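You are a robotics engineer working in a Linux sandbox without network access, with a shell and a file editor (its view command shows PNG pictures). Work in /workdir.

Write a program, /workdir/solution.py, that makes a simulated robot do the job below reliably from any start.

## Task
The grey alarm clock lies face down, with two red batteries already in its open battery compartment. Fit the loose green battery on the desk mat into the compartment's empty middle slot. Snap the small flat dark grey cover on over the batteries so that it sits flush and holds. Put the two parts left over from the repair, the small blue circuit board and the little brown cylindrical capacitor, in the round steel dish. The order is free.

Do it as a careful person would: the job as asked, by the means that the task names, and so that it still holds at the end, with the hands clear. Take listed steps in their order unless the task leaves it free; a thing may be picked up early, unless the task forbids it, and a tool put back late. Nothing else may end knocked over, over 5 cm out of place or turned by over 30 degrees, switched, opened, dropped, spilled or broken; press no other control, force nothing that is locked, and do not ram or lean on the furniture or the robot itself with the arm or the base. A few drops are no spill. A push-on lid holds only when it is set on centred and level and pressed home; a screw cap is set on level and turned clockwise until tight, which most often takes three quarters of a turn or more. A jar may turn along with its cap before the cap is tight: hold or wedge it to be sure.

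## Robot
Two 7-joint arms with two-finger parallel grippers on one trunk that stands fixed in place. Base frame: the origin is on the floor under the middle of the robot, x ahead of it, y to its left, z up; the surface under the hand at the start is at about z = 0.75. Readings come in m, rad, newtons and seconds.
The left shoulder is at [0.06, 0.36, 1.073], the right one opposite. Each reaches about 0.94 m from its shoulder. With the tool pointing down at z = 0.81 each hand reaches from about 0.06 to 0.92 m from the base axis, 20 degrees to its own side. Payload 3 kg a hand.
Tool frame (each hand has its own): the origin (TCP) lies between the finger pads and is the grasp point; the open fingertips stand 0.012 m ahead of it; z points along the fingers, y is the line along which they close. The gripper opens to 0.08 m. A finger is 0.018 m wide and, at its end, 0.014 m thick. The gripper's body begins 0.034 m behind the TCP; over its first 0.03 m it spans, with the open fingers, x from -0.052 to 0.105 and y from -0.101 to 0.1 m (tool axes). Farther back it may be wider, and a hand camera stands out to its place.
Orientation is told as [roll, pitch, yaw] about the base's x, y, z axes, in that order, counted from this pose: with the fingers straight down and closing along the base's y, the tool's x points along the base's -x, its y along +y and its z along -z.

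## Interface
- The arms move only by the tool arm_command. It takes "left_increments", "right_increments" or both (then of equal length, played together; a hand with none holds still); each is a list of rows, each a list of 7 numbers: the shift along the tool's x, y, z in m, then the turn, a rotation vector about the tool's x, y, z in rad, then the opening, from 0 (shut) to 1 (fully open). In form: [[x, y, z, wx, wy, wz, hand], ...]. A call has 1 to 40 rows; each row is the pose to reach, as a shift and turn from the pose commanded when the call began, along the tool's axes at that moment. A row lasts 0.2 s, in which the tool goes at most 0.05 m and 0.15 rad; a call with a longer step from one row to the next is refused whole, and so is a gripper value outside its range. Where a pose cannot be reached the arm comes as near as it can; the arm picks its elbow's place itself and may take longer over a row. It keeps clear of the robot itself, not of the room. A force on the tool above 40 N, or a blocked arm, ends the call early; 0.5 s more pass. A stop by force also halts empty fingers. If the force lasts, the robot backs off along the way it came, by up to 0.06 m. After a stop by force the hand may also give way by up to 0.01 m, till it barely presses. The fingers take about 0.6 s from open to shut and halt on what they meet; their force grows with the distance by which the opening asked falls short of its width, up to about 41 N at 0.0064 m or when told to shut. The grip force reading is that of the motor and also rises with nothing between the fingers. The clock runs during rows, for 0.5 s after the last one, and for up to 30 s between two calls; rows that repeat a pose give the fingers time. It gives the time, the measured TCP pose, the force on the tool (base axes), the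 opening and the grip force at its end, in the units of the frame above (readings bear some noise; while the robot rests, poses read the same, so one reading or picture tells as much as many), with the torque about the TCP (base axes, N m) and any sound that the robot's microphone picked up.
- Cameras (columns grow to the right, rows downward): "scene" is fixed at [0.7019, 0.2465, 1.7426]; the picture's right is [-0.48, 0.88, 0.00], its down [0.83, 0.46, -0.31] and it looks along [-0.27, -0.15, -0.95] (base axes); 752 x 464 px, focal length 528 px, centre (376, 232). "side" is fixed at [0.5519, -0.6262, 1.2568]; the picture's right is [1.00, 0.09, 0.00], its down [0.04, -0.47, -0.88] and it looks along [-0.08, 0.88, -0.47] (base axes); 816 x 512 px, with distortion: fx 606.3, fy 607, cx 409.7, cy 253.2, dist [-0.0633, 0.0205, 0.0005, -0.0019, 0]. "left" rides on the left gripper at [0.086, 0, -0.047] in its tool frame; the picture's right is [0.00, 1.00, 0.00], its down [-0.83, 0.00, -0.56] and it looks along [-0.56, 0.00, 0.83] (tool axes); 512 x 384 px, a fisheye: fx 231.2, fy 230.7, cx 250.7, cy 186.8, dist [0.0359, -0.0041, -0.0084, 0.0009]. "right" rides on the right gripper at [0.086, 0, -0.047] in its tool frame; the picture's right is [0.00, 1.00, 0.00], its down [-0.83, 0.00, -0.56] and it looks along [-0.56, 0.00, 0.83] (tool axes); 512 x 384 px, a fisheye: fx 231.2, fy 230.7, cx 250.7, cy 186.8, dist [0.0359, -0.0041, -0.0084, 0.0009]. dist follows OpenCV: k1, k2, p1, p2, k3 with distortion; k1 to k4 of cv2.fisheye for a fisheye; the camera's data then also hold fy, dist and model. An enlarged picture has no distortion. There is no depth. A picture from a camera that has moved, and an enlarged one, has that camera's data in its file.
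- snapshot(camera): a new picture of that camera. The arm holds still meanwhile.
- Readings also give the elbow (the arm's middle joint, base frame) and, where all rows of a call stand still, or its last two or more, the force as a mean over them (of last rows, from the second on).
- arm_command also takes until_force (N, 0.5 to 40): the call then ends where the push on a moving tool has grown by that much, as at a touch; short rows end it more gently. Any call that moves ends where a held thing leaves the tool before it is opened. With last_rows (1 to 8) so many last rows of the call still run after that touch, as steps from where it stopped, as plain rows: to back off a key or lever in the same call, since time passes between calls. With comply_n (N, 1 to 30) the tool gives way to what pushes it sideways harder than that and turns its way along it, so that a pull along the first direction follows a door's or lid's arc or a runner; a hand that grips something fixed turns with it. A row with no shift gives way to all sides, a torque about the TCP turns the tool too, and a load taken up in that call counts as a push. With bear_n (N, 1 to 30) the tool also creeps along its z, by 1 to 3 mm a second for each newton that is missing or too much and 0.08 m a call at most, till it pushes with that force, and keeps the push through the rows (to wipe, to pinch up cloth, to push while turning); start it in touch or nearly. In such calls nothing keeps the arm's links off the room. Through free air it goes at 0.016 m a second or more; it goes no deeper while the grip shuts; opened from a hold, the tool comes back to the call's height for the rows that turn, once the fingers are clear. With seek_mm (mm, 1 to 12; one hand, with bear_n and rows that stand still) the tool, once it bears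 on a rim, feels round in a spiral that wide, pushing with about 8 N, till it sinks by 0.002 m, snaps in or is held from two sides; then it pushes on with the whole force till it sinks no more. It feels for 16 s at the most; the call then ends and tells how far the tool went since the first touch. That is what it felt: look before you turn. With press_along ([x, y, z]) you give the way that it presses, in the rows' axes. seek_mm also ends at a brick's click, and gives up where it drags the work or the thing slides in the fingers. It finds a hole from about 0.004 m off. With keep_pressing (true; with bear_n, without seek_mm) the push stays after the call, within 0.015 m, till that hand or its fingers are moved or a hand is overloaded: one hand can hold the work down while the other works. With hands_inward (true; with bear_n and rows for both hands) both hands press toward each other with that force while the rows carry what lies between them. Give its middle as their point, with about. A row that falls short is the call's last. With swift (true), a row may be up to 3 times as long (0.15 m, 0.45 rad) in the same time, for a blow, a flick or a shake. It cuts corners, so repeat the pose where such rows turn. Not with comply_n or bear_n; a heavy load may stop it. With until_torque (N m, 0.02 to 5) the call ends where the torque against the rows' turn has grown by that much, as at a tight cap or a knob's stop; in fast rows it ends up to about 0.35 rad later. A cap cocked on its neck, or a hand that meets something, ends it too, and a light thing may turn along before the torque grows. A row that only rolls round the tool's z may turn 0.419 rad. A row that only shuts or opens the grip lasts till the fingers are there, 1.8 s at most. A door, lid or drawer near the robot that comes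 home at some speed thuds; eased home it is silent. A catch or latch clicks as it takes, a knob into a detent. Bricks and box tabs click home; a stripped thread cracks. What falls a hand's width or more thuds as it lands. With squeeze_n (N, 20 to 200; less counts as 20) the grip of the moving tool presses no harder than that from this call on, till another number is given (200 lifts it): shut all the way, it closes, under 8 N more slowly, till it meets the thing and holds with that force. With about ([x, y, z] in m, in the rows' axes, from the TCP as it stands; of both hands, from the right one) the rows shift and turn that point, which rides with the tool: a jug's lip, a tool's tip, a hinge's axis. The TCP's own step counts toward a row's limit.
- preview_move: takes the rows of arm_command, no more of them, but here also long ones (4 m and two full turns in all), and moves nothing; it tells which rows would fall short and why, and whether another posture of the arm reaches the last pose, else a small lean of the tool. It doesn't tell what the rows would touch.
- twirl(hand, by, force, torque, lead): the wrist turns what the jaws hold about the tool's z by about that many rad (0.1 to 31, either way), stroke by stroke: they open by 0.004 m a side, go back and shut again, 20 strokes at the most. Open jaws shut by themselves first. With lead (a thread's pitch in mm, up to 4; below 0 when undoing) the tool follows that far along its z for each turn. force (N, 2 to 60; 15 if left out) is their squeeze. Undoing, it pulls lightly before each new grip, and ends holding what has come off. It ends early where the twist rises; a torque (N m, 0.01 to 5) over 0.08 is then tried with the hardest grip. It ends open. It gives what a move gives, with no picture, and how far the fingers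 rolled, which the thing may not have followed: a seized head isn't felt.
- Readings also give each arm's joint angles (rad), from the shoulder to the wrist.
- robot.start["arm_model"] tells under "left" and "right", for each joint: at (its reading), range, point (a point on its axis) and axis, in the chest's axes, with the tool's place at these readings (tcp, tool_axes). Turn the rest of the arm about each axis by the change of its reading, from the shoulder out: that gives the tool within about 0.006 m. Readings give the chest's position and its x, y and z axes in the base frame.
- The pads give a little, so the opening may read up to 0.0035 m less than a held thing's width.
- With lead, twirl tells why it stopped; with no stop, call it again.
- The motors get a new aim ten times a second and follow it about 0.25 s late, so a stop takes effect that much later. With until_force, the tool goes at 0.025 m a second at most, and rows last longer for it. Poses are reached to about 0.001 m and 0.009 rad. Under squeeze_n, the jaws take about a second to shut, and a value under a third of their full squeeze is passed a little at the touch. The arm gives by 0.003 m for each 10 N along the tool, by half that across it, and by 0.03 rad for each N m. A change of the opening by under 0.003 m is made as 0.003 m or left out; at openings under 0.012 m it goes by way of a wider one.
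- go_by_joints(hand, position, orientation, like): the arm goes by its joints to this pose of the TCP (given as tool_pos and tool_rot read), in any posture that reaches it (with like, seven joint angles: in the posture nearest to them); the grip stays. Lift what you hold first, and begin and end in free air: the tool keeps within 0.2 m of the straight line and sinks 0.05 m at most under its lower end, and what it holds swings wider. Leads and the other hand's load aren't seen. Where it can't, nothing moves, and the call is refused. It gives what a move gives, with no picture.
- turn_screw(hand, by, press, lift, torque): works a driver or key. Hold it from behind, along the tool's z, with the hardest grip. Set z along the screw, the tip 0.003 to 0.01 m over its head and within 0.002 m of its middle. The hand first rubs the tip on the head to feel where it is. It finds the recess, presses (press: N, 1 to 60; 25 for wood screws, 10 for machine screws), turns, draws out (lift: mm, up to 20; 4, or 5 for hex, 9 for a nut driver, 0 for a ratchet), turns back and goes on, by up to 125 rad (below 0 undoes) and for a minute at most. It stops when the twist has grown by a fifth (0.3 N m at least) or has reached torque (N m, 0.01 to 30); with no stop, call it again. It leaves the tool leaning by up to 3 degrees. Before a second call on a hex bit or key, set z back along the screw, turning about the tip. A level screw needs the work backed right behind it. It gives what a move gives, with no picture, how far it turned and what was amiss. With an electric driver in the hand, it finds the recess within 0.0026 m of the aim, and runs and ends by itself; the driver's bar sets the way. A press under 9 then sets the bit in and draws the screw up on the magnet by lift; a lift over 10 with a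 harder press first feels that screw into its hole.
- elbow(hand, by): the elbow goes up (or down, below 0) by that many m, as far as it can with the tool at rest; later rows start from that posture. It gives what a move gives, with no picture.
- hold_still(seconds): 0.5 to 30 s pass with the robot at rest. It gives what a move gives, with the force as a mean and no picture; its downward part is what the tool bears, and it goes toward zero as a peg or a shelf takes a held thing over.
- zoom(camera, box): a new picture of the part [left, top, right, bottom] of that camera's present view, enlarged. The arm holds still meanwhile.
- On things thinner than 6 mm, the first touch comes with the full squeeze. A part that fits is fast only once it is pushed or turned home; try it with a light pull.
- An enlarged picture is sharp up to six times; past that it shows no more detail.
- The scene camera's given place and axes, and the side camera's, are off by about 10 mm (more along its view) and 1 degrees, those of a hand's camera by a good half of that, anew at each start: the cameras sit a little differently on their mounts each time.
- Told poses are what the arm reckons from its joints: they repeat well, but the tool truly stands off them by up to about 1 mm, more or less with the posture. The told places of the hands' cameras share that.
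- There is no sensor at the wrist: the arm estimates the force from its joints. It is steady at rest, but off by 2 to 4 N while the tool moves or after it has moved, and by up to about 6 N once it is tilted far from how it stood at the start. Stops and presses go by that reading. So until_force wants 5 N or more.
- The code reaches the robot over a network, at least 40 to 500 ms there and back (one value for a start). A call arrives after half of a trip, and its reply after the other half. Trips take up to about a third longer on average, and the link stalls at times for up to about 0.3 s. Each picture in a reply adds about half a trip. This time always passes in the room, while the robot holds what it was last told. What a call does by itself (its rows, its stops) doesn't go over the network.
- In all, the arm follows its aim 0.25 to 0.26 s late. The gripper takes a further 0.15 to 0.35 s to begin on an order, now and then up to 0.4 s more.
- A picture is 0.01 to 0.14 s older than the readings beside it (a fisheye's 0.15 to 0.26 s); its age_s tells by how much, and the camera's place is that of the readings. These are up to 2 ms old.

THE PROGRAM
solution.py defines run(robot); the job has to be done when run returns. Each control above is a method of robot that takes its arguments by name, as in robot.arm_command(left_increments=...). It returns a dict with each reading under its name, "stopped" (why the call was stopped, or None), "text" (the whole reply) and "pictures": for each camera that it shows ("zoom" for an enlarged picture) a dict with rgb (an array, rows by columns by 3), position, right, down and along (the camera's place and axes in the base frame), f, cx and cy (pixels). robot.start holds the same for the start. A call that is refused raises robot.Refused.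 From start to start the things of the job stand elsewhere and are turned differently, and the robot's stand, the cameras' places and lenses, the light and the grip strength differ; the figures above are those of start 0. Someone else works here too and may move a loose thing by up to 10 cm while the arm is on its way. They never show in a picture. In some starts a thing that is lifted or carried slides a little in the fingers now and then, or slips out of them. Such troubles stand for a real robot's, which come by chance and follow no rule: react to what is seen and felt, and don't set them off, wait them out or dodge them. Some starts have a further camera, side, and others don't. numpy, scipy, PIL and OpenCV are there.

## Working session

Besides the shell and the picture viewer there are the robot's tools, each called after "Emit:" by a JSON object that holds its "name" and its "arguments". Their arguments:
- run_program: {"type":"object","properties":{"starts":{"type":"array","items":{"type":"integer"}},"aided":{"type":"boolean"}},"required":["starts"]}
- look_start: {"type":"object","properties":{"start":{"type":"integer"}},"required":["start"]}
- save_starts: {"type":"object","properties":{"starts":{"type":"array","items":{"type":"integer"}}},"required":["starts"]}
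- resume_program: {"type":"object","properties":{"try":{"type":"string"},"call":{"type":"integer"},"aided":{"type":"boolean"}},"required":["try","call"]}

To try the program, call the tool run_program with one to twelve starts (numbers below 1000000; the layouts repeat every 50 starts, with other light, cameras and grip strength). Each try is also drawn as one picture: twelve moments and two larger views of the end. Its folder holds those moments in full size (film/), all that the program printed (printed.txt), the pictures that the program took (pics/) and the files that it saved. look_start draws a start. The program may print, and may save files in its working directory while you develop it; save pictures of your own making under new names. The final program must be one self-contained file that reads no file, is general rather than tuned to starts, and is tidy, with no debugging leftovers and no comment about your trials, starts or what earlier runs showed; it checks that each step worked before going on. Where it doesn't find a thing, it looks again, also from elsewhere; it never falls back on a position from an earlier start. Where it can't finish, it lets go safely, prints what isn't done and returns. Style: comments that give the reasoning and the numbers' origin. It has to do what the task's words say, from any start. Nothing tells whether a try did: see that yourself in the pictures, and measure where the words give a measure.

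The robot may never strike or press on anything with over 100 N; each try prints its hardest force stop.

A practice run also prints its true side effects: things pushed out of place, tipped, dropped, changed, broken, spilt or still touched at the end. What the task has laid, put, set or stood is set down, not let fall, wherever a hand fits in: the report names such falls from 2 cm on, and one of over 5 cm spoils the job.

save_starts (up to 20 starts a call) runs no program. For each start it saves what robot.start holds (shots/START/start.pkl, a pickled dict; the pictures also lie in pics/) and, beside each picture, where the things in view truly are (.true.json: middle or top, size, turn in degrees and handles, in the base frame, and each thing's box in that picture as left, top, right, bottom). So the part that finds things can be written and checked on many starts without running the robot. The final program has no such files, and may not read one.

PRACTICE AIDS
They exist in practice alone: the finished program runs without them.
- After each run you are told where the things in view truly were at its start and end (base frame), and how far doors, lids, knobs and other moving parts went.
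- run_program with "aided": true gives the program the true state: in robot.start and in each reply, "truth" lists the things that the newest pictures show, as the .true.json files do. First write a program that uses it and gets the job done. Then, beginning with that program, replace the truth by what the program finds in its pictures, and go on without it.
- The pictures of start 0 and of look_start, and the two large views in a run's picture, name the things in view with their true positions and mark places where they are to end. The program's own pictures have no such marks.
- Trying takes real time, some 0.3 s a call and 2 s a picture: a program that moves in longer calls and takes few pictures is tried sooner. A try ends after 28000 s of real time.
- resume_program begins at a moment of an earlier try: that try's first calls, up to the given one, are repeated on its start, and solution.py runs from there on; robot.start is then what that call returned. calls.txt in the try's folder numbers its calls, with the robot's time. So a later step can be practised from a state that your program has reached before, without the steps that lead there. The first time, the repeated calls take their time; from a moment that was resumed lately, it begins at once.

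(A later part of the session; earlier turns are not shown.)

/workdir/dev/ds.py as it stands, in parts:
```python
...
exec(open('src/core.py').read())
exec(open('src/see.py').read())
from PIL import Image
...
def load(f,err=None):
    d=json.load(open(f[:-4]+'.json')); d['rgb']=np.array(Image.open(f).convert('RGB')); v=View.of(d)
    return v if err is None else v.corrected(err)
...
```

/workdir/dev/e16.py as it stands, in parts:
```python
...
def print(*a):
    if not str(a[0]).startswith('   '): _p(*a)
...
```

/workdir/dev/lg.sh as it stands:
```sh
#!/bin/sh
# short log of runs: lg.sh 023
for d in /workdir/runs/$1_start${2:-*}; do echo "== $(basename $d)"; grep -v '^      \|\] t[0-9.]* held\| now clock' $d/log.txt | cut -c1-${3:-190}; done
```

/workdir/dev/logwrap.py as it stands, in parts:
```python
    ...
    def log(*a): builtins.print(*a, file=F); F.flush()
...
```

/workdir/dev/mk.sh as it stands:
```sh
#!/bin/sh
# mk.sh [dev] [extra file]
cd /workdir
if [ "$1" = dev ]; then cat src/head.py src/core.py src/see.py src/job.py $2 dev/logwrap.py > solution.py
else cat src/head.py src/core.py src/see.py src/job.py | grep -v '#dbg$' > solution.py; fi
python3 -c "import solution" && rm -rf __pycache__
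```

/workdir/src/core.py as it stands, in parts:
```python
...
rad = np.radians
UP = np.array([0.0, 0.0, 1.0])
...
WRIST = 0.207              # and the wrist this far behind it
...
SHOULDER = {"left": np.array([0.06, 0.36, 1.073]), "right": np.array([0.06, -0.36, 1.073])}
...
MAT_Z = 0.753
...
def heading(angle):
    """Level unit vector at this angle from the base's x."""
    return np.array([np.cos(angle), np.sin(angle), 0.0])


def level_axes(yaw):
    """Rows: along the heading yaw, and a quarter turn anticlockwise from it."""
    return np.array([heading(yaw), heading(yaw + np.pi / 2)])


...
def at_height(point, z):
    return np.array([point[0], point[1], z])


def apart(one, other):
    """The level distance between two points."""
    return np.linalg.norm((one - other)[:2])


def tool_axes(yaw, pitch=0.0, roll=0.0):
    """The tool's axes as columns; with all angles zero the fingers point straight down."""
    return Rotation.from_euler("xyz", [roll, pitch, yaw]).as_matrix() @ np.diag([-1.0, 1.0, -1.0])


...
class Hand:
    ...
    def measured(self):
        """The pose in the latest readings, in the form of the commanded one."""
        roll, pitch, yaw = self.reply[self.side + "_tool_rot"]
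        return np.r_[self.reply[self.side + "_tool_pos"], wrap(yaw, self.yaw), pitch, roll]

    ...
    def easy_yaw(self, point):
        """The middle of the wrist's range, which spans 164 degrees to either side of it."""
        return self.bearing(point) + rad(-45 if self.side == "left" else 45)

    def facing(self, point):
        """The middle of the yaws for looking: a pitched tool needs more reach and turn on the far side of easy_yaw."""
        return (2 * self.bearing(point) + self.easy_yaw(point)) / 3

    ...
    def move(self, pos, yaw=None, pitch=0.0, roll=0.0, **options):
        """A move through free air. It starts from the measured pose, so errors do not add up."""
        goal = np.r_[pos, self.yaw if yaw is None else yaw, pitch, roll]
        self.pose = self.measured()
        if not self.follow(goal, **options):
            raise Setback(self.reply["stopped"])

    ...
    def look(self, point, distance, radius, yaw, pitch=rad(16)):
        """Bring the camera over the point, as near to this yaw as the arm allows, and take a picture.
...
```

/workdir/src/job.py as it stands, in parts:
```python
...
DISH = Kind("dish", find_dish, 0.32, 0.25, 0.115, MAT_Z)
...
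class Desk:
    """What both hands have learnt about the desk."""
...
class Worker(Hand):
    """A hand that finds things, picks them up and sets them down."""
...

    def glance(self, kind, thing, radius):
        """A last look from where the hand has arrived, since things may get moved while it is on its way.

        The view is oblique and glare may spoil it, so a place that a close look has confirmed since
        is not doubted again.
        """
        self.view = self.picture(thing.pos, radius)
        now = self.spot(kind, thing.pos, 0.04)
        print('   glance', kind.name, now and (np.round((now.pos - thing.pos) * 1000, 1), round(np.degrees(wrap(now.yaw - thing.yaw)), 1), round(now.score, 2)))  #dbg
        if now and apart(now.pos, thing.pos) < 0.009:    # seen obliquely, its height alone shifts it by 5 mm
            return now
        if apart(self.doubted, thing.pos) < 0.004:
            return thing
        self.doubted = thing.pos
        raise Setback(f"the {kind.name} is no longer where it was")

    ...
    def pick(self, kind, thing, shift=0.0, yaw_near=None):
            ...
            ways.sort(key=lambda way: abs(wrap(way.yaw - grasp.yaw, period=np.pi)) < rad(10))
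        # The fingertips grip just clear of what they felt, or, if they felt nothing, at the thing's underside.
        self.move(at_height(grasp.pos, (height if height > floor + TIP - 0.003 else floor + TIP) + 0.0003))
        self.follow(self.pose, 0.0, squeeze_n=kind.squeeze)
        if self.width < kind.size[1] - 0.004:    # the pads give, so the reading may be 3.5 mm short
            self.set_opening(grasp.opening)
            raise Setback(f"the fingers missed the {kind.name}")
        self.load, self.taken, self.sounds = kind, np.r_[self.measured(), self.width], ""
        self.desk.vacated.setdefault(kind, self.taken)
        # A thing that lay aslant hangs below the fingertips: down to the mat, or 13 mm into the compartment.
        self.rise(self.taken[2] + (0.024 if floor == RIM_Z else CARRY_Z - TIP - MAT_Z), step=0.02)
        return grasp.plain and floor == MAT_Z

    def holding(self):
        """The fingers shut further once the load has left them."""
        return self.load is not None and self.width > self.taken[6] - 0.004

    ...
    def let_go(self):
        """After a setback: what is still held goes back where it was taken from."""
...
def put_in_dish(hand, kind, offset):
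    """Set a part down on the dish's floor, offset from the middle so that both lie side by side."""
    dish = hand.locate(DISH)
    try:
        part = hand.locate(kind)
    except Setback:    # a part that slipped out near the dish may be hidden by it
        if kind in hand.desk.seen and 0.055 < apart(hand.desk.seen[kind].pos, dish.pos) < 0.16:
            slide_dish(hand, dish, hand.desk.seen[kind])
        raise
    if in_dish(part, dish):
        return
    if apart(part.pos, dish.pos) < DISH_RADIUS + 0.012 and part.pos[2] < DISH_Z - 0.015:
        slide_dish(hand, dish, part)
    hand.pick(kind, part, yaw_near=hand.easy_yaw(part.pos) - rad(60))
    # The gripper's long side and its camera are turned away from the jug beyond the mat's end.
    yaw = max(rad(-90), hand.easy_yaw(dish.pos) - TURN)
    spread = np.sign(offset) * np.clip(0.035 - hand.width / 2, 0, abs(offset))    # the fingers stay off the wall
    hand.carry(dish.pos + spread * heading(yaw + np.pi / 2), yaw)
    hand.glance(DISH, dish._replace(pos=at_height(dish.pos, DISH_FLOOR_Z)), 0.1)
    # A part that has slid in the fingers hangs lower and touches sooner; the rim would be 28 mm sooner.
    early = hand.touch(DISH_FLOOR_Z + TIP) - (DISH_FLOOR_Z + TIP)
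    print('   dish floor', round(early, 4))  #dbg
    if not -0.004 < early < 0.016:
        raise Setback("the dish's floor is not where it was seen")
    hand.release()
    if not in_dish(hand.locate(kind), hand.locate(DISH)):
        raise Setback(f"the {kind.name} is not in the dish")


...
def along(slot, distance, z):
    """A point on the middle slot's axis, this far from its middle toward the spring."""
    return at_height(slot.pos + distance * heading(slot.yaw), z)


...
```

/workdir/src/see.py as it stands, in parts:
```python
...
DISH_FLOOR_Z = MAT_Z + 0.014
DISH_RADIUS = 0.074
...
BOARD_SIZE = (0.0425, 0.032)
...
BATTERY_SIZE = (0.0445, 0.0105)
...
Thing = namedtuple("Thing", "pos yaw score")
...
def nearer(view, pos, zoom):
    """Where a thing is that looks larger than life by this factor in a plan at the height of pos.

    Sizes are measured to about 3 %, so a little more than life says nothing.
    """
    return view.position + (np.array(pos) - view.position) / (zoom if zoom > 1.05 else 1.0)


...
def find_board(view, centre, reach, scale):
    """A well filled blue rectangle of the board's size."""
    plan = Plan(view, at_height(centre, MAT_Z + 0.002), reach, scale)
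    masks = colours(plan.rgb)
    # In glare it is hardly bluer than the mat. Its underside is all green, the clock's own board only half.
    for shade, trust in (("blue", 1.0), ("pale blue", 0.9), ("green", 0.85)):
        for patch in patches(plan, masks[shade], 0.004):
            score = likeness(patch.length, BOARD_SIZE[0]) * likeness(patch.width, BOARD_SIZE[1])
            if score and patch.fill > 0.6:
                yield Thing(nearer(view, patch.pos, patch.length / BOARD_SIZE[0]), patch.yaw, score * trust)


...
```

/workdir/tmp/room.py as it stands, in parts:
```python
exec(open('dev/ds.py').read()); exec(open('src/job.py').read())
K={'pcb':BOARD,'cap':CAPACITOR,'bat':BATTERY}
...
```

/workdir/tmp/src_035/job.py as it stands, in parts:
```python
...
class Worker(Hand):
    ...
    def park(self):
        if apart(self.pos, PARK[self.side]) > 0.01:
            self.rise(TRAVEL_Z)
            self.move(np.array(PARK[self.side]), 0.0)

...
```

```bash
cd /workdir; python3 - <<'E'
exec(open('/workdir/src/core.py').read())
import re,glob,pickle
s=pickle.load(open(glob.glob('shots/0/start.pkl')[0],'rb'))
print([j['range'] for j in s['arm_model']['right']['joints']] if 'joints' in s['arm_model']['right'] else s['arm_model']['right'])
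rows=[]
for f in glob.glob('runs/*/log.txt'):
  for l in open(f):
    m=re.match(r'\s*\[(\d+)\] mv (\S*) (left|right) \[(.*?)\] \[(.*?)\].* J \[(.*?)\]',l)
    if m:
      pos=np.array(eval('['+m[4]+']')); rot=np.array(m[5].split(),float); J=np.array(eval('['+m[6]+']'))
      A=tool_axes(rad(rot[2]),rad(rot[1]),rad(rot[0])); w=pos-WRIST*A[:,2]
      b=np.degrees(np.arctan2(*(w-SHOULDER[m[3]])[1::-1]))
      rows.append((f,m[1],m[2],m[3],(rot[2]-b+180)%360-180,rot[1],np.degrees(J),np.linalg.norm(w-SHOULDER[m[3]])))
print(len(rows))
for r in rows:
  if abs(r[6][6])>135: print(r[0][5:-8],r[1],r[2][:30],r[3],round(r[4]),r[5],np.round(r[6]),round(r[7],2))
E
```

```text
{'at': [0.52918, -0.05358, 0.07487, 2.26422, 0.00454, 0.93078, 0.60161], 'range': [[-2.86234, 2.86234], [-1.72788, 1.72788], [-2.86234, 2.86234], [0.10472, 3.03687], [-2.86234, 2.86234], [-0.57596, 3.12414], [-3.64774, 2.07694]], 'point': [[0.06, -0.36, 0.0], [0.06, -0.36, 0.0], [0.0454, -0.3686, 0.3155], [0.1132, -0.3218, 0.32], [0.4076, -0.1194, 0.1568], [0.4076, -0.1194, 0.1568], [0.4802, -0.0697, 0.0498]], 'axis': [[0.0, 0.0, 1.0], [-0.5048, 0.8633, 0.0], [-0.0463, -0.0271, 0.9986], [-0.5678, 0.8232, -0.004], [0.6616, 0.4535, -0.5972], [-0.5656, 0.8247, -0.0004], [0.0002, -0.0003, -1.0]], 'slides': [False, False, False, False, False, False, False], 'tcp': [0.4803, -0.0697, -0.0502], 'tool_axes': [[-1.0, 0.0005, -0.0002], [0.0005, 1.0, -0.0003], [0.0002, -0.0003, -1.0]]}
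182
038_start1019 23 look<close_look<locate<put_in_ right 154 16.0 [  -9.    9.   32.  137.  -26.   23. -136.] 0.5
038_start1019 25 look<close_look<locate<put_in_ right -166 16.1 [ -17.   -2.   37.  156.   20.   11. -209.] 0.4
038_start1019 27 look<obstacles<pick<put_in_dis right -166 16.0 [ -16.   -2.   37.  155.   21.   11. -209.] 0.4
038_start1019 29 obstacles<pick<put_in_dish<att right -160 15.4 [  53.   -1.  -41.  153.   14.   13. -210.] 0.41
038_start1019 116 look<close_look<locate<put_in_ right 155 16.0 [  41.    7.  -18.  137.  -11.   22. -147.] 0.5
037_start1019 23 look<close_look<locate<put_in_ right -164 15.9 [   5.   -2.   15.  156.   17.   11. -209.] 0.4
037_start1019 25 look<obstacles<pick<put_in_dis right -164 15.9 [   5.   -2.   15.  155.   18.   12. -210.] 0.4
037_start1019 27 obstacles<pick<put_in_dish<att right -158 15.8 [ 100.  -18.  -96.  151.  -37.   17. -175.] 0.42
```

```bash
cd /workdir; python3 - <<'E'
def sub(f,a,b):
    s=open(f).read(); assert s.count(a)==1,(f,a,s.count(a)); open(f,'w').write(s.replace(a,b))
sub('src/core.py','''"""The middle of the yaws for looking: a pitched tool needs more reach and turn on the far side of easy_yaw."""''',
'''"""The middle of the half turn used for looking; turned further, a pitched tool can meet the wrist's limit."""''')
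sub('src/see.py','''                yield Thing(nearer(view, patch.pos, patch.length / BOARD_SIZE[0]), patch.yaw, score * trust)
''','''                # Its mirror image in the dish's wall may add to one side, but hardly to both.
                zoom = min(patch.length / BOARD_SIZE[0], patch.width / BOARD_SIZE[1])
                yield Thing(nearer(view, patch.pos, zoom), patch.yaw, score * trust)
''')
sub('src/job.py','''    def glance(self, kind, thing, radius):''','''    def glance(self, kind, thing, radius, play=0.009):''')
sub('src/job.py','''        The view is oblique and glare may spoil it, so a place that a close look has confirmed since
        is not doubted again.
''','''        The view is oblique, so a thing's height alone shifts it by 5 mm. Glare may spoil it too, so a
        place that a close look has confirmed since is not doubted again.
''')
sub('src/job.py','''apart(now.pos, thing.pos) < 0.009:    # seen obliquely, its height alone shifts it by 5 mm
''','''apart(now.pos, thing.pos) < play:
''')
sub('src/job.py','''    hand.glance(DISH, dish._replace(pos=at_height(dish.pos, DISH_FLOOR_Z)), 0.1)
''','''    hand.glance(DISH, dish._replace(pos=at_height(dish.pos, DISH_FLOOR_Z)), 0.1, play=0.015)
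''')
sub('src/job.py','''        self.desk.vacated.setdefault(kind, self.taken)
''','''        self.clear_of_dish(thing)
        self.desk.vacated.setdefault(kind, self.taken)
''')
sub('src/job.py','''    def holding(self):
''','''    def clear_of_dish(self, thing):
        """Draw the thing just gripped out from under the dish's flaring wall, which it would lift along."""
        away = at_height(thing.pos - self.desk.seen[DISH].pos, 0.0) if DISH in self.desk.seen else UP
        under = DISH_RADIUS + np.hypot(*self.load.size[:2]) / 2 + 0.003 - np.linalg.norm(away)
        if 0 < under < 0.04:
            print('   under', round(under, 4))  #dbg
            self.move(self.pos + 0.002 * UP + under * away / np.linalg.norm(away), step=0.005)
            self.taken = np.r_[at_height(self.measured(), self.taken[2]), self.taken[3:]]

    def holding(self):
''')
E
grep -n "taken" src/job.py; timeout 900 python3 dev/ev2.py pcb 2>&1 | tail -20
```

```text
70:        self.taken = None                      # the pose at which it was taken, and the opening that it kept
218:        """Lift the thing just located; True if it lay on the mat and could be taken plainly.
251:        self.load, self.taken, self.sounds = kind, np.r_[self.measured(), self.width], ""
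253:        self.desk.vacated.setdefault(kind, self.taken)
255:        self.rise(self.taken[2] + (0.024 if floor == RIM_Z else CARRY_Z - TIP - MAT_Z), step=0.02)
265:            self.taken = np.r_[at_height(self.measured(), self.taken[2]), self.taken[3:]]
269:        return self.load is not None and self.width > self.taken[6] - 0.004
289:        """Set the load down where a hand in this pose has taken something from."""
295:        """After a setback: what is still held goes back where it was taken from."""
298:                self.set_down(self.taken)
411:    One that can only be taken in another way is first set down where there is room.
422:            return way * ((hand.taken[:3] - battery.pos) @ heading(battery.yaw) + BATTERY_SIZE[0] / 2)
425:    raise Setback("the battery could not be taken the right way")
534:    turn = hand.taken[3] - cover.yaw
535:    grip = level_axes(cover.yaw) @ (hand.taken[:3] - cover.pos)
pcb [(('close', 'hit'), 67), (('close', 'miss'), 8), (('glance', 'hit'), 12), (('obst', 'hit'), 21), (('wide', 'hit'), 76)] 27
('close', 'hit') 67 score [0.82 0.83 0.89 0.98 0.99] err [0.8 1.9 2.5]
('glance', 'hit') 12 score [0.84 0.84 0.88 0.95 0.96] err [3.8 4.3 5.3]
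('obst', 'hit') 21 score [0.91 0.91 0.94 0.97 0.98] err [0.5 1.3 2. ]
('wide', 'hit') 76 score [0.76 0.82 0.87 0.92 0.94] err [ 2.3  4.3 10.7]
```

```bash
cd /workdir; python3 - <<'E'
def sub(f,a,b):
    s=open(f).read(); assert s.count(a)==1,(f,a,s.count(a)); open(f,'w').write(s.replace(a,b))
sub('src/job.py','''        self.taken = None                      # the pose at which it was taken, and the opening that it kept
''','''        self.taken = None                      # the pose at which it was lifted, and the opening that it kept
        self.grip = None                       # from its middle to the TCP, as it lay
''')
sub('src/job.py','''        self.clear_of_dish(thing)
''','''        self.grip = self.taken[:3] - thing.pos
        self.clear_of_dish(thing)
''')
sub('src/job.py','''way * ((hand.taken[:3] - battery.pos) @ heading(battery.yaw) + BATTERY_SIZE[0] / 2)''','''way * (hand.grip @ heading(battery.yaw) + BATTERY_SIZE[0] / 2)''')
sub('src/job.py','''level_axes(cover.yaw) @ (hand.taken[:3] - cover.pos)''','''level_axes(cover.yaw) @ hand.grip''')
E
cat dev/ev2.py; cat dev/x_drop.py | head -40
```

```text
# ev2.py thing [pattern]: finder on all logged pictures
exec(open('dev/ds.py').read())
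from collections import Counter, defaultdict
n=sys.argv[1]; F,least=dict(cap=(find_capacitor,0),pcb=(find_board,0),bat=(find_battery,0),cov=(find_cover,0.5),dish=(find_dish,0.26))[n]
def apart(a,b): return np.linalg.norm((a-b)[:2])
C=Counter(); bad=[]; sc=defaultdict(list); t0=time.time()
for r,c,w,s,v,t in allpics(*sys.argv[2:]):
    p,y,held=t[n]
    if held and p[2]>0.80: continue
    if n=='cov' and s=='right' or n=='dish' and s=='left': continue
    b=p+(0.009*heading(rad(y)) if y is not None and n=='cap' else 0)
    mid=v.on_plane(np.array(v.rgb.shape[1::-1])/2,MAT_Z)
    kind='wide' if v.position[2]>1.03 else 'glance' if 'glance' in w else 'obst' if 'obstacles' in w else 'close'
    reach={'wide':0.21,'obst':0.08,'close':0.04,'glance':0.04}[kind]
    vis=visible(v,b,0.17 if n in('dish','cov') else 0.1) and np.abs((b-mid)[:2]).max()<reach
    if n in('dish','cov') and (kind=='obst' or (kind!='wide' and not vis)): continue
    if kind=='glance':
        if not vis: continue
        res=list(F(v,at_height(b,MAT_Z),0.04,0.0002))
    else: res=list(F(v,mid,*{'wide':(0.25,0.0008),'obst':(0.1,0.0004),'close':(0.06,0.0002)}[kind]))
    res.sort(key=lambda t:-t.score)
    hit=[x for x in res if apart(x.pos,b)<0.022]; false=[x for x in res if apart(x.pos,b)>=0.022]
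    for x in hit[:1]: sc[kind,'hit'].append([x.score,apart(x.pos,b)*1000])
    for x in false: sc[kind,'false'].append([x.score,0])
    if kind!='glance': hit=[x for x in hit if x.score>least]; false=[x for x in false if x.score>least]
    if vis:
        C[kind,'hit' if hit else 'miss']+=1
        if not hit: bad.append(('miss',r,c,kind,v,b))
    for x in false:
        if n=='bat' or True: C[kind,'false']+=1; bad.append(('F%.2f'%x.score,r,c,kind,v,x.pos))
print(n,sorted(C.items()),round(time.time()-t0))
for k,x in sorted(sc.items()): print(k,len(x),'score',np.percentile(np.array(x)[:,0],[0,10,50,90,100]).round(2),'err',np.percentile(np.array(x)[:,1],[50,90,100]).round(1))
ims=[]
for tag,r,c,kind,v,p in bad[:48]:
    R=0.1 if n=='dish' else 0.045
    im=Plan(v,p,R,R/60).rgb.copy(); cv2.putText(im,f'{tag} {r[1:3]}.{r[9:]} {c}',(2,10),0,0.33,(255,255,0)); cv2.putText(im,kind,(2,115),0,0.33,(255,255,0)); ims.append(im)
if ims: sheet(ims,12,f'tmp/bad_{n}.png')

def dropper(hand, kind, places):
    """practice only: the next carries of this kind end with the fingers opened at these places"""
    carry = hand.carry
    def hooked(point, yaw):
        import inspect
        names = [f.function for f in inspect.stack()]
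        if hand.load is kind and places and 'set_down' not in names:
            p = places.pop(0)(); print('DROP', kind.name, np.round(p, 3))
            frac = min(1, apart(p, hand.pos) / max(apart(point, hand.pos), 1e-3))
            carry(p, hand.yaw + frac * (yaw - hand.yaw)); hand.set_opening(hand.width + 0.01); hand.rise(hand.pos[2] + 0.02); hand.set_opening(0.0)
            raise Setback('dropped on purpose')
        carry(point, yaw)
    hand.carry = hooked
```

```bash
cd /workdir; python3 - <<'E'
def sub(f,a,b):
    s=open(f).read(); assert s.count(a)==1,(f,a,s.count(a)); open(f,'w').write(s.replace(a,b))
sub('src/job.py','''        away = at_height(thing.pos - self.desk.seen[DISH].pos, 0.0) if DISH in self.desk.seen else UP
        under = DISH_RADIUS + np.hypot(*self.load.size[:2]) / 2 + 0.003 - np.linalg.norm(away)
        if 0 < under < 0.04:
''','''        away = at_height(thing.pos - self.desk.seen[DISH].pos, 0.0)
        under = DISH_RADIUS + np.hypot(*self.load.size[:2]) / 2 + 0.003 - np.linalg.norm(away)
        if under > 0:
''')
sub('src/job.py','''        self.clear_of_dish(thing)
''','''        if floor == MAT_Z and DISH in self.desk.seen:
            self.clear_of_dish(thing)
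''')
E
cat > dev/x_t3.py <<'E'

def run(robot):
    desk = Desk()
    left, right = Worker(robot, "left", desk), Worker(robot, "right", desk)
    for hand in (right, left):
        other = left if hand is right else right
        other.park()
        sg = 1 if hand is right else -1
        p = np.array([0.42, -0.2 * sg, 0.95])
        for k, yaw in enumerate(rad([100, 180, 215, 250, 280])):
            try: hand.move(p + [0, 0.02 * k * sg, 0], sg * yaw, rad(16))
            except Setback as e: print('S', e)
            print('J', np.round(np.degrees(hand.reply[hand.side + '_joint angles'])))
        try: hand.let_go()
        except Setback as e: print('S', e)
        print('J after', np.round(np.degrees(hand.reply[hand.side + '_joint angles'])), hand.pose, hand.measured())
        hand.look(np.array([0.6, 0.1 * -sg, MAT_Z]), 0.3, 0.1, 0.0)
        print('J look', np.round(np.degrees(hand.reply[hand.side + '_joint angles'])), hand.pose, hand.measured())
E
dev/mk.sh dev dev/x_t3.py
```

```text
(no output)
```

View /workdir/tmp/bad_pcb.png

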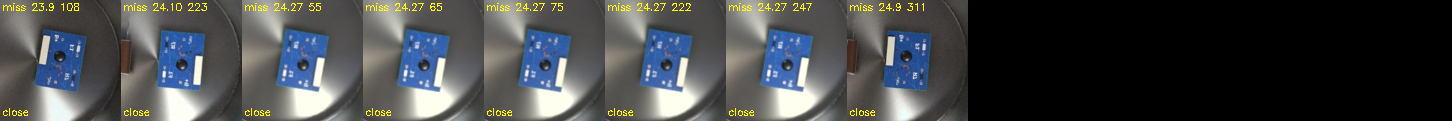

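Emit:
{"name": "run_program", "arguments": {"starts": [19], "aided": true}}

```text
start 19: the program ran to its end; ended at 59 s after 22 calls; force stops 0; side effects: none; picture: runs/039_start19/film.png
truly, at the start (base frame, m): small battery middle [0.531, -0.106, 0.758], turned 160.0 degrees; centre clock battery slot top [0.603, 0.225, 0.779], turned -95.0 degrees; alarm clock middle [0.605, 0.246, 0.772], turned -95.0 degrees; salvaged circuit board middle [0.552, -0.188, 0.757], turned 29.0 degrees; steel parts dish middle [0.68, -0.1, 0.774], turned -90.0 degrees; capacitor middle [0.544, -0.01, 0.759], turned 114.0 degrees; plastic jug middle [0.634, -0.363, 0.818], turned -10.0 degrees; test lead plug middle [0.485, 0.277, 0.787], turned -5.0 degrees; test lead plug middle [0.486, 0.29, 0.787], turned -5.0 degrees; range dial middle [0.481, 0.325, 0.783], turned to 135.0 degrees (shut 0.0, open 270.0); ribbon cable middle [0.567, 0.246, 0.777], its own corners [[0.564, 0.254, 0.762], [0.564, 0.237, 0.762], [0.577, 0.238, 0.788], [0.578, 0.255, 0.788]], 53% lying open; small battery middle [0.591, 0.227, 0.785], turned -92.0 degrees; small battery middle [0.614, 0.225, 0.785], turned -92.0 degrees; multimeter middle [0.481, 0.329, 0.766], turned -5.0 degrees; clock circuit board middle [0.549, 0.24, 0.757], turned -90.0 degrees; flat brush middle [0.579, 0.157, 0.774], turned 171.0 degrees
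truly, at the end (base frame, m): small battery middle [0.531, -0.106, 0.758], turned 160.0 degrees; centre clock battery slot top [0.603, 0.225, 0.779], turned -95.0 degrees; alarm clock middle [0.605, 0.246, 0.772], turned -95.0 degrees; salvaged circuit board middle [0.552, -0.188, 0.757], turned 29.0 degrees; steel parts dish middle [0.68, -0.1, 0.774], turned -90.0 degrees; capacitor middle [0.544, -0.01, 0.759], turned 114.0 degrees; keypad one key middle [0.679, 0.094, 0.782], slid to -0.0 (shut 0.0, open 0.004); keypad zero key middle [0.66, 0.085, 0.782], slid to -0.0 (shut 0.0, open 0.004); right key middle [0.661, 0.118, 0.782], slid to -0.0 (shut 0.0, open 0.004); keypad two key middle [0.678, 0.075, 0.782], slid to -0.0 (shut 0.0, open 0.004); keypad four key middle [0.698, 0.093, 0.782], slid to -0.0 (shut 0.0, open 0.004); down key middle [0.661, 0.137, 0.782], slid to -0.0 (shut 0.0, open 0.004); up key middle [0.68, 0.137, 0.782], slid to -0.0 (shut 0.0, open 0.004); keypad five key middle [0.697, 0.074, 0.782], slid to -0.0 (shut 0.0, open 0.004); keypad period key middle [0.659, 0.056, 0.782], slid to -0.0 (shut 0.0, open 0.004); keypad three key middle [0.678, 0.056, 0.782], slid to -0.0 (shut 0.0, open 0.004)
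truly, parts that move: range dial turns from 0 (shut) to 270 (open) degrees: 135 at the start, 135 to 135 on the way, 135 at the end; ctrl key slides from 0 (shut) to 4 (open) mm: -0 at the start, -0 to -0 on the way, -0 at the end; menu mouse button slides from 0 (shut) to 1 (open) mm: -0 at the start, -0 to -0 on the way, -0 at the end; scroll wheel turns from 0 (shut) to 360 (open) degrees: -0 at the start, -0 to -0 on the way, -0 at the end; main mouse button slides from 0 (shut) to 1 (open) mm: -0 at the start, -0 to -0 on the way, -0 at the end; keypad enter key slides from 0 (shut) to 4 (open) mm: -0 at the start, -0 to -0 on the way, -0 at the end; keypad plus key slides from 0 (shut) to 4 (open) mm: -0 at the start, -0 to -0 on the way, -0 at the end; keypad minus key slides from 0 (shut) to 4 (open) mm: -0 at the start, -0 to -0 on the way, -0 at the end
```

```bash
cd /workdir; grep -v " pic " runs/039_start19/log.txt | cut -c1-230; for x in "023_start9 108" "024_start27 55" "024_start10 223"; do set -- $x; grep "\[$2\] pic" runs/$1/log.txt; done
```

```text
      [1] mv park<_run_code left [0.4493, 0.4805, 1.0503] [-0.2 -0.1 -0.1] w 0.0799 gf 0.1 F [0.1, -0.8, 0.3]  J [-0.1, -0.41, -0.2, 2.54, -0.09, 1.0, -0.23] E [0.0069, 0.3709, 1.3949]
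      [2] mv _run_code<_run_module_as_main right [0.42, -0.2004, 0.9501] [  0.1  16.2 100.2] w 0.0799 gf 0.1 F [1.9, 0.6, -0.1]  J [0.33, -0.22, 0.18, 2.65, -0.31, 0.83, -1.02] E [0.065, -0.3429, 1.3991]
[2] J [ 19. -12.  10. 152. -18.  47. -59.]
      [3] mv _run_code<_run_module_as_main right [0.4193, -0.1793, 0.9502] [ -0.2  16.1 179.9] w 0.0799 gf 0.0 F [1.2, 0.2, -0.2]  J [0.54, -0.31, -0.09, 2.84, -0.4, 0.38, -2.34] E [0.0482, -0.3761, 1.399]
[3] J [  31.  -18.   -5.  163.  -23.   22. -134.]
      [4] mv _run_code<_run_module_as_main right [0.4203, -0.16, 0.9497] [   0.    16.1 -145.1] w 0.0799 gf 0.1 F [-0.8, -2.2, 1.3]  J [0.83, -0.3, -0.39, 2.84, -0.22, 0.31, -3.1] E [0.0691, -0.3971, 1.3968]
[4] J [  48.  -17.  -22.  163.  -13.   18. -178.]
      [5] mv _run_code<_run_module_as_main right [0.4204, -0.1399, 0.9498] [  -0.1   15.8 -109.6] w 0.0799 gf 0.1 F [-0.7, -1.0, 1.5]  J [1.43, -0.41, -1.02, 2.76, -0.35, 0.44, -3.65] E [0.118, -0.455, 1.38]
[5] J [  82.  -23.  -58.  158.  -20.   25. -209.]
      [6] mv _run_code<_run_module_as_main right [0.4198, -0.1203, 0.9503] [  0.1  15.9 -80.2] w 0.0799 gf 0.1 F [-1.3, 1.1, -0.5]  J [1.9, -1.1, -1.45, 2.58, -1.07, 0.99, -3.64] E [0.2269, -0.596, 1.225]
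[6] J [ 109.  -63.  -83.  148.  -61.   57. -209.]
      [7] mv park<untwist<let_go right [0.4078, -0.3612, 1.0198] [ -0.2   7.3 128.1] w 0.0799 gf 0.0 F [-1.0, 1.6, -0.5]  J [0.91, -0.89, -0.85, 2.75, -0.82, 1.17, -1.58] E [-0.0209, -0.5651, 1.314]
      [8] mv park<untwist<let_go right [0.3593, -0.48, 1.0794] [ 0.3  0.2 -0.4] w 0.0799 gf 0.0 F [0.1, 2.7, -3.3]  J [0.27, -0.87, -0.56, 2.69, -0.44, 1.27, 0.02] E [-0.117, -0.454, 1.33]
      [9] mv untwist<let_go<_run_code<_run_module_as_main right [0.3606, -0.4798, 1.0798] [-0.2 -0.1 -0.1] w 0.0799 gf 0.1 F [0.1, 1.7, -1.3]  J [-0.39, -0.73, 0.01, 2.71, 0.0, 1.16, -0.38] E [-0.079, -0.302, 1.3631]
[9] J after [-22. -42.   1. 155.   0.  67. -22.] [ 0.36 -0.48  1.08  0.    0.    0.  ] [ 0.3606 -0.4798  1.0798 -0.001  -0.002  -0.003 ]
      [10] mv look<_run_code right [0.6668, -0.1001, 0.9832] [ 0.  16.  -0.1] w 0.0799 gf 0.0 F [-0.3, 2.5, -1.0]  J [0.06, 0.63, 0.42, 1.41, -0.12, 1.4, 0.48] E [0.304, -0.3108, 1.2849]
[11] J look [ 4. 36. 24. 81. -7. 81. 27.] [ 0.6679 -0.1006  0.9826  0.      0.2793  0.    ] [ 0.6668 -0.1001  0.9832 -0.002   0.279   0.    ]
      [12] mv park<_run_code right [0.3611, -0.4817, 1.0794] [0.2 0.1 0.3] w 0.0799 gf 0.0 F [-1.1, 0.9, -1.5]  J [-0.39, -0.72, 0.0, 2.7, 0.01, 1.16, -0.4] E [-0.076, -0.3031, 1.3641]
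      [13] mv _run_code<_run_module_as_main left [0.4208, 0.1994, 0.9487] [  -0.2   16.2 -100. ] w 0.0799 gf 0.1 F [-0.5, 0.7, 0.7]  J [0.4, -0.21, 0.11, 2.64, -0.33, 0.83, -1.0] E [0.071, 0.3459, 1.3992]
[13] J [ 23. -12.   6. 151. -19.  48. -57.]
      [14] mv _run_code<_run_module_as_main left [0.4204, 0.1803, 0.9499] [ -0.1  16.3 179.8] w 0.0799 gf 0.1 F [1.3, -0.6, 1.2]  J [0.58, -0.31, -0.14, 2.84, -0.44, 0.39, -2.31] E [0.051, 0.38, 1.3989]
[14] J [  33.  -18.   -8.  162.  -25.   22. -132.]
      [15] mv _run_code<_run_module_as_main left [0.4199, 0.1602, 0.9498] [  0.1  16.  145. ] w 0.0799 gf 0.0 F [0.9, 0.6, 0.7]  J [0.88, -0.31, -0.44, 2.84, -0.26, 0.32, -3.08] E [0.0709, 0.4011, 1.3971]
[15] J [  50.  -18.  -25.  163.  -15.   18. -177.]
      [16] mv _run_code<_run_module_as_main left [0.4201, 0.14, 0.9504] [ -0.1  15.8 110.1] w 0.0799 gf 0.0 F [1.1, -0.7, 0.4]  J [1.42, -0.41, -1.0, 2.76, -0.35, 0.43, -3.63] E [0.1161, 0.4539, 1.3811]
[16] J [  81.  -23.  -58.  158.  -20.   25. -208.]
      [17] mv _run_code<_run_module_as_main left [0.4205, 0.1202, 0.9492] [ 0.1 16.2 80.2] w 0.0799 gf 0.0 F [0.1, -0.3, 0.2]  J [1.91, -1.12, -1.46, 2.57, -1.08, 1.0, -3.64] E [0.2289, 0.5972, 1.2209]
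[17] J [ 109.  -64.  -83.  147.  -62.   57. -209.]
      [18] mv park<untwist<let_go left [0.4582, 0.361, 1.0037] [   0.2    7.4 -128.4] w 0.0799 gf 0.1 F [0.4, -1.0, 0.0]  J [1.08, -0.75, -1.03, 2.64, -0.87, 1.08, -1.58] E [0.0361, 0.556, 1.3331]
      [19] mv park<untwist<let_go left [0.4497, 0.4796, 1.0503] [-0.2  0.   0.1] w 0.0799 gf 0.2 F [-0.6, -1.9, -0.9]  J [0.56, -0.58, -0.8, 2.52, -0.46, 1.09, 0.07] E [-0.014, 0.477, 1.369]
      [20] mv untwist<let_go<_run_code<_run_module_as_main left [0.45, 0.4802, 1.0495] [0.  0.2 0. ] w 0.0799 gf 0.2 F [-0.2, -0.3, 0.0]  J [-0.07, -0.41, -0.22, 2.54, -0.1, 1.0, -0.22] E [0.0079, 0.3739, 1.3951]
[20] J after [ -4. -23. -13. 146.  -6.  58. -12.] [0.45 0.48 1.05 0.   0.   0.  ] [0.45   0.4802 1.0495 0.     0.004  0.    ]
      [21] mv look<_run_code left [0.6674, 0.1002, 0.9851] [-0.1 15.7  0.2] w 0.0799 gf 0.0 F [-1.9, 0.5, -0.5]  J [0.28, 0.59, 0.12, 1.41, 0.04, 1.4, 0.38] E [0.291, 0.282, 1.2909]
[22] J look [16. 34.  7. 81.  2. 80. 22.] [0.6676 0.1003 0.9838 0.     0.2793 0.    ] [ 0.6674  0.1002  0.9851  0.003   0.274  -0.001 ]
calls 22 pics 2 t 58.2 cpu 0
      [108] pic 36 picture<look<close_look<locate<put_in_dish [ 0.628 -0.1    1.003]
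      [55] pic 19 picture<look<close_look<locate<put_in_dish<attempt [ 0.63  -0.108  1.003]
      [223] pic 52 picture<look<close_look<locate<put_in_dish<attempt [ 0.688 -0.128  1.001]
```

```bash
cd /workdir; dev/mk.sh dev; cat dev/l.sh; cat dev/summ.py | head -40
```

```text
#!/bin/sh
/workdir/dev/lg.sh $1 "$2" 300 | sed 's/np.float64//g; s/array//g; s/<attempt//; s/<_run_code.*//' | grep -av "mount\| fit " | cut -c1-${3:-150}
import json,glob,pickle,os
for s in range(50):
    T={}
    for f in glob.glob(f'shots/{s}/pics/*.true.json'):
        for t in json.load(open(f))['things']:
            c=t.get('centre',t.get('top'))
            T[(t['name'],tuple(c))]=t
    d=pickle.load(open(f'shots/{s}/start.pkl','rb'))
    print(s,[ (k[1],t['yaw']) for k,t in T.items() if k[0]=='small battery'], [ (k[1],t['yaw']) for k,t in T.items() if 'slot' in k[0]], d['left_tool_pos'], d['right_tool_pos'])
```

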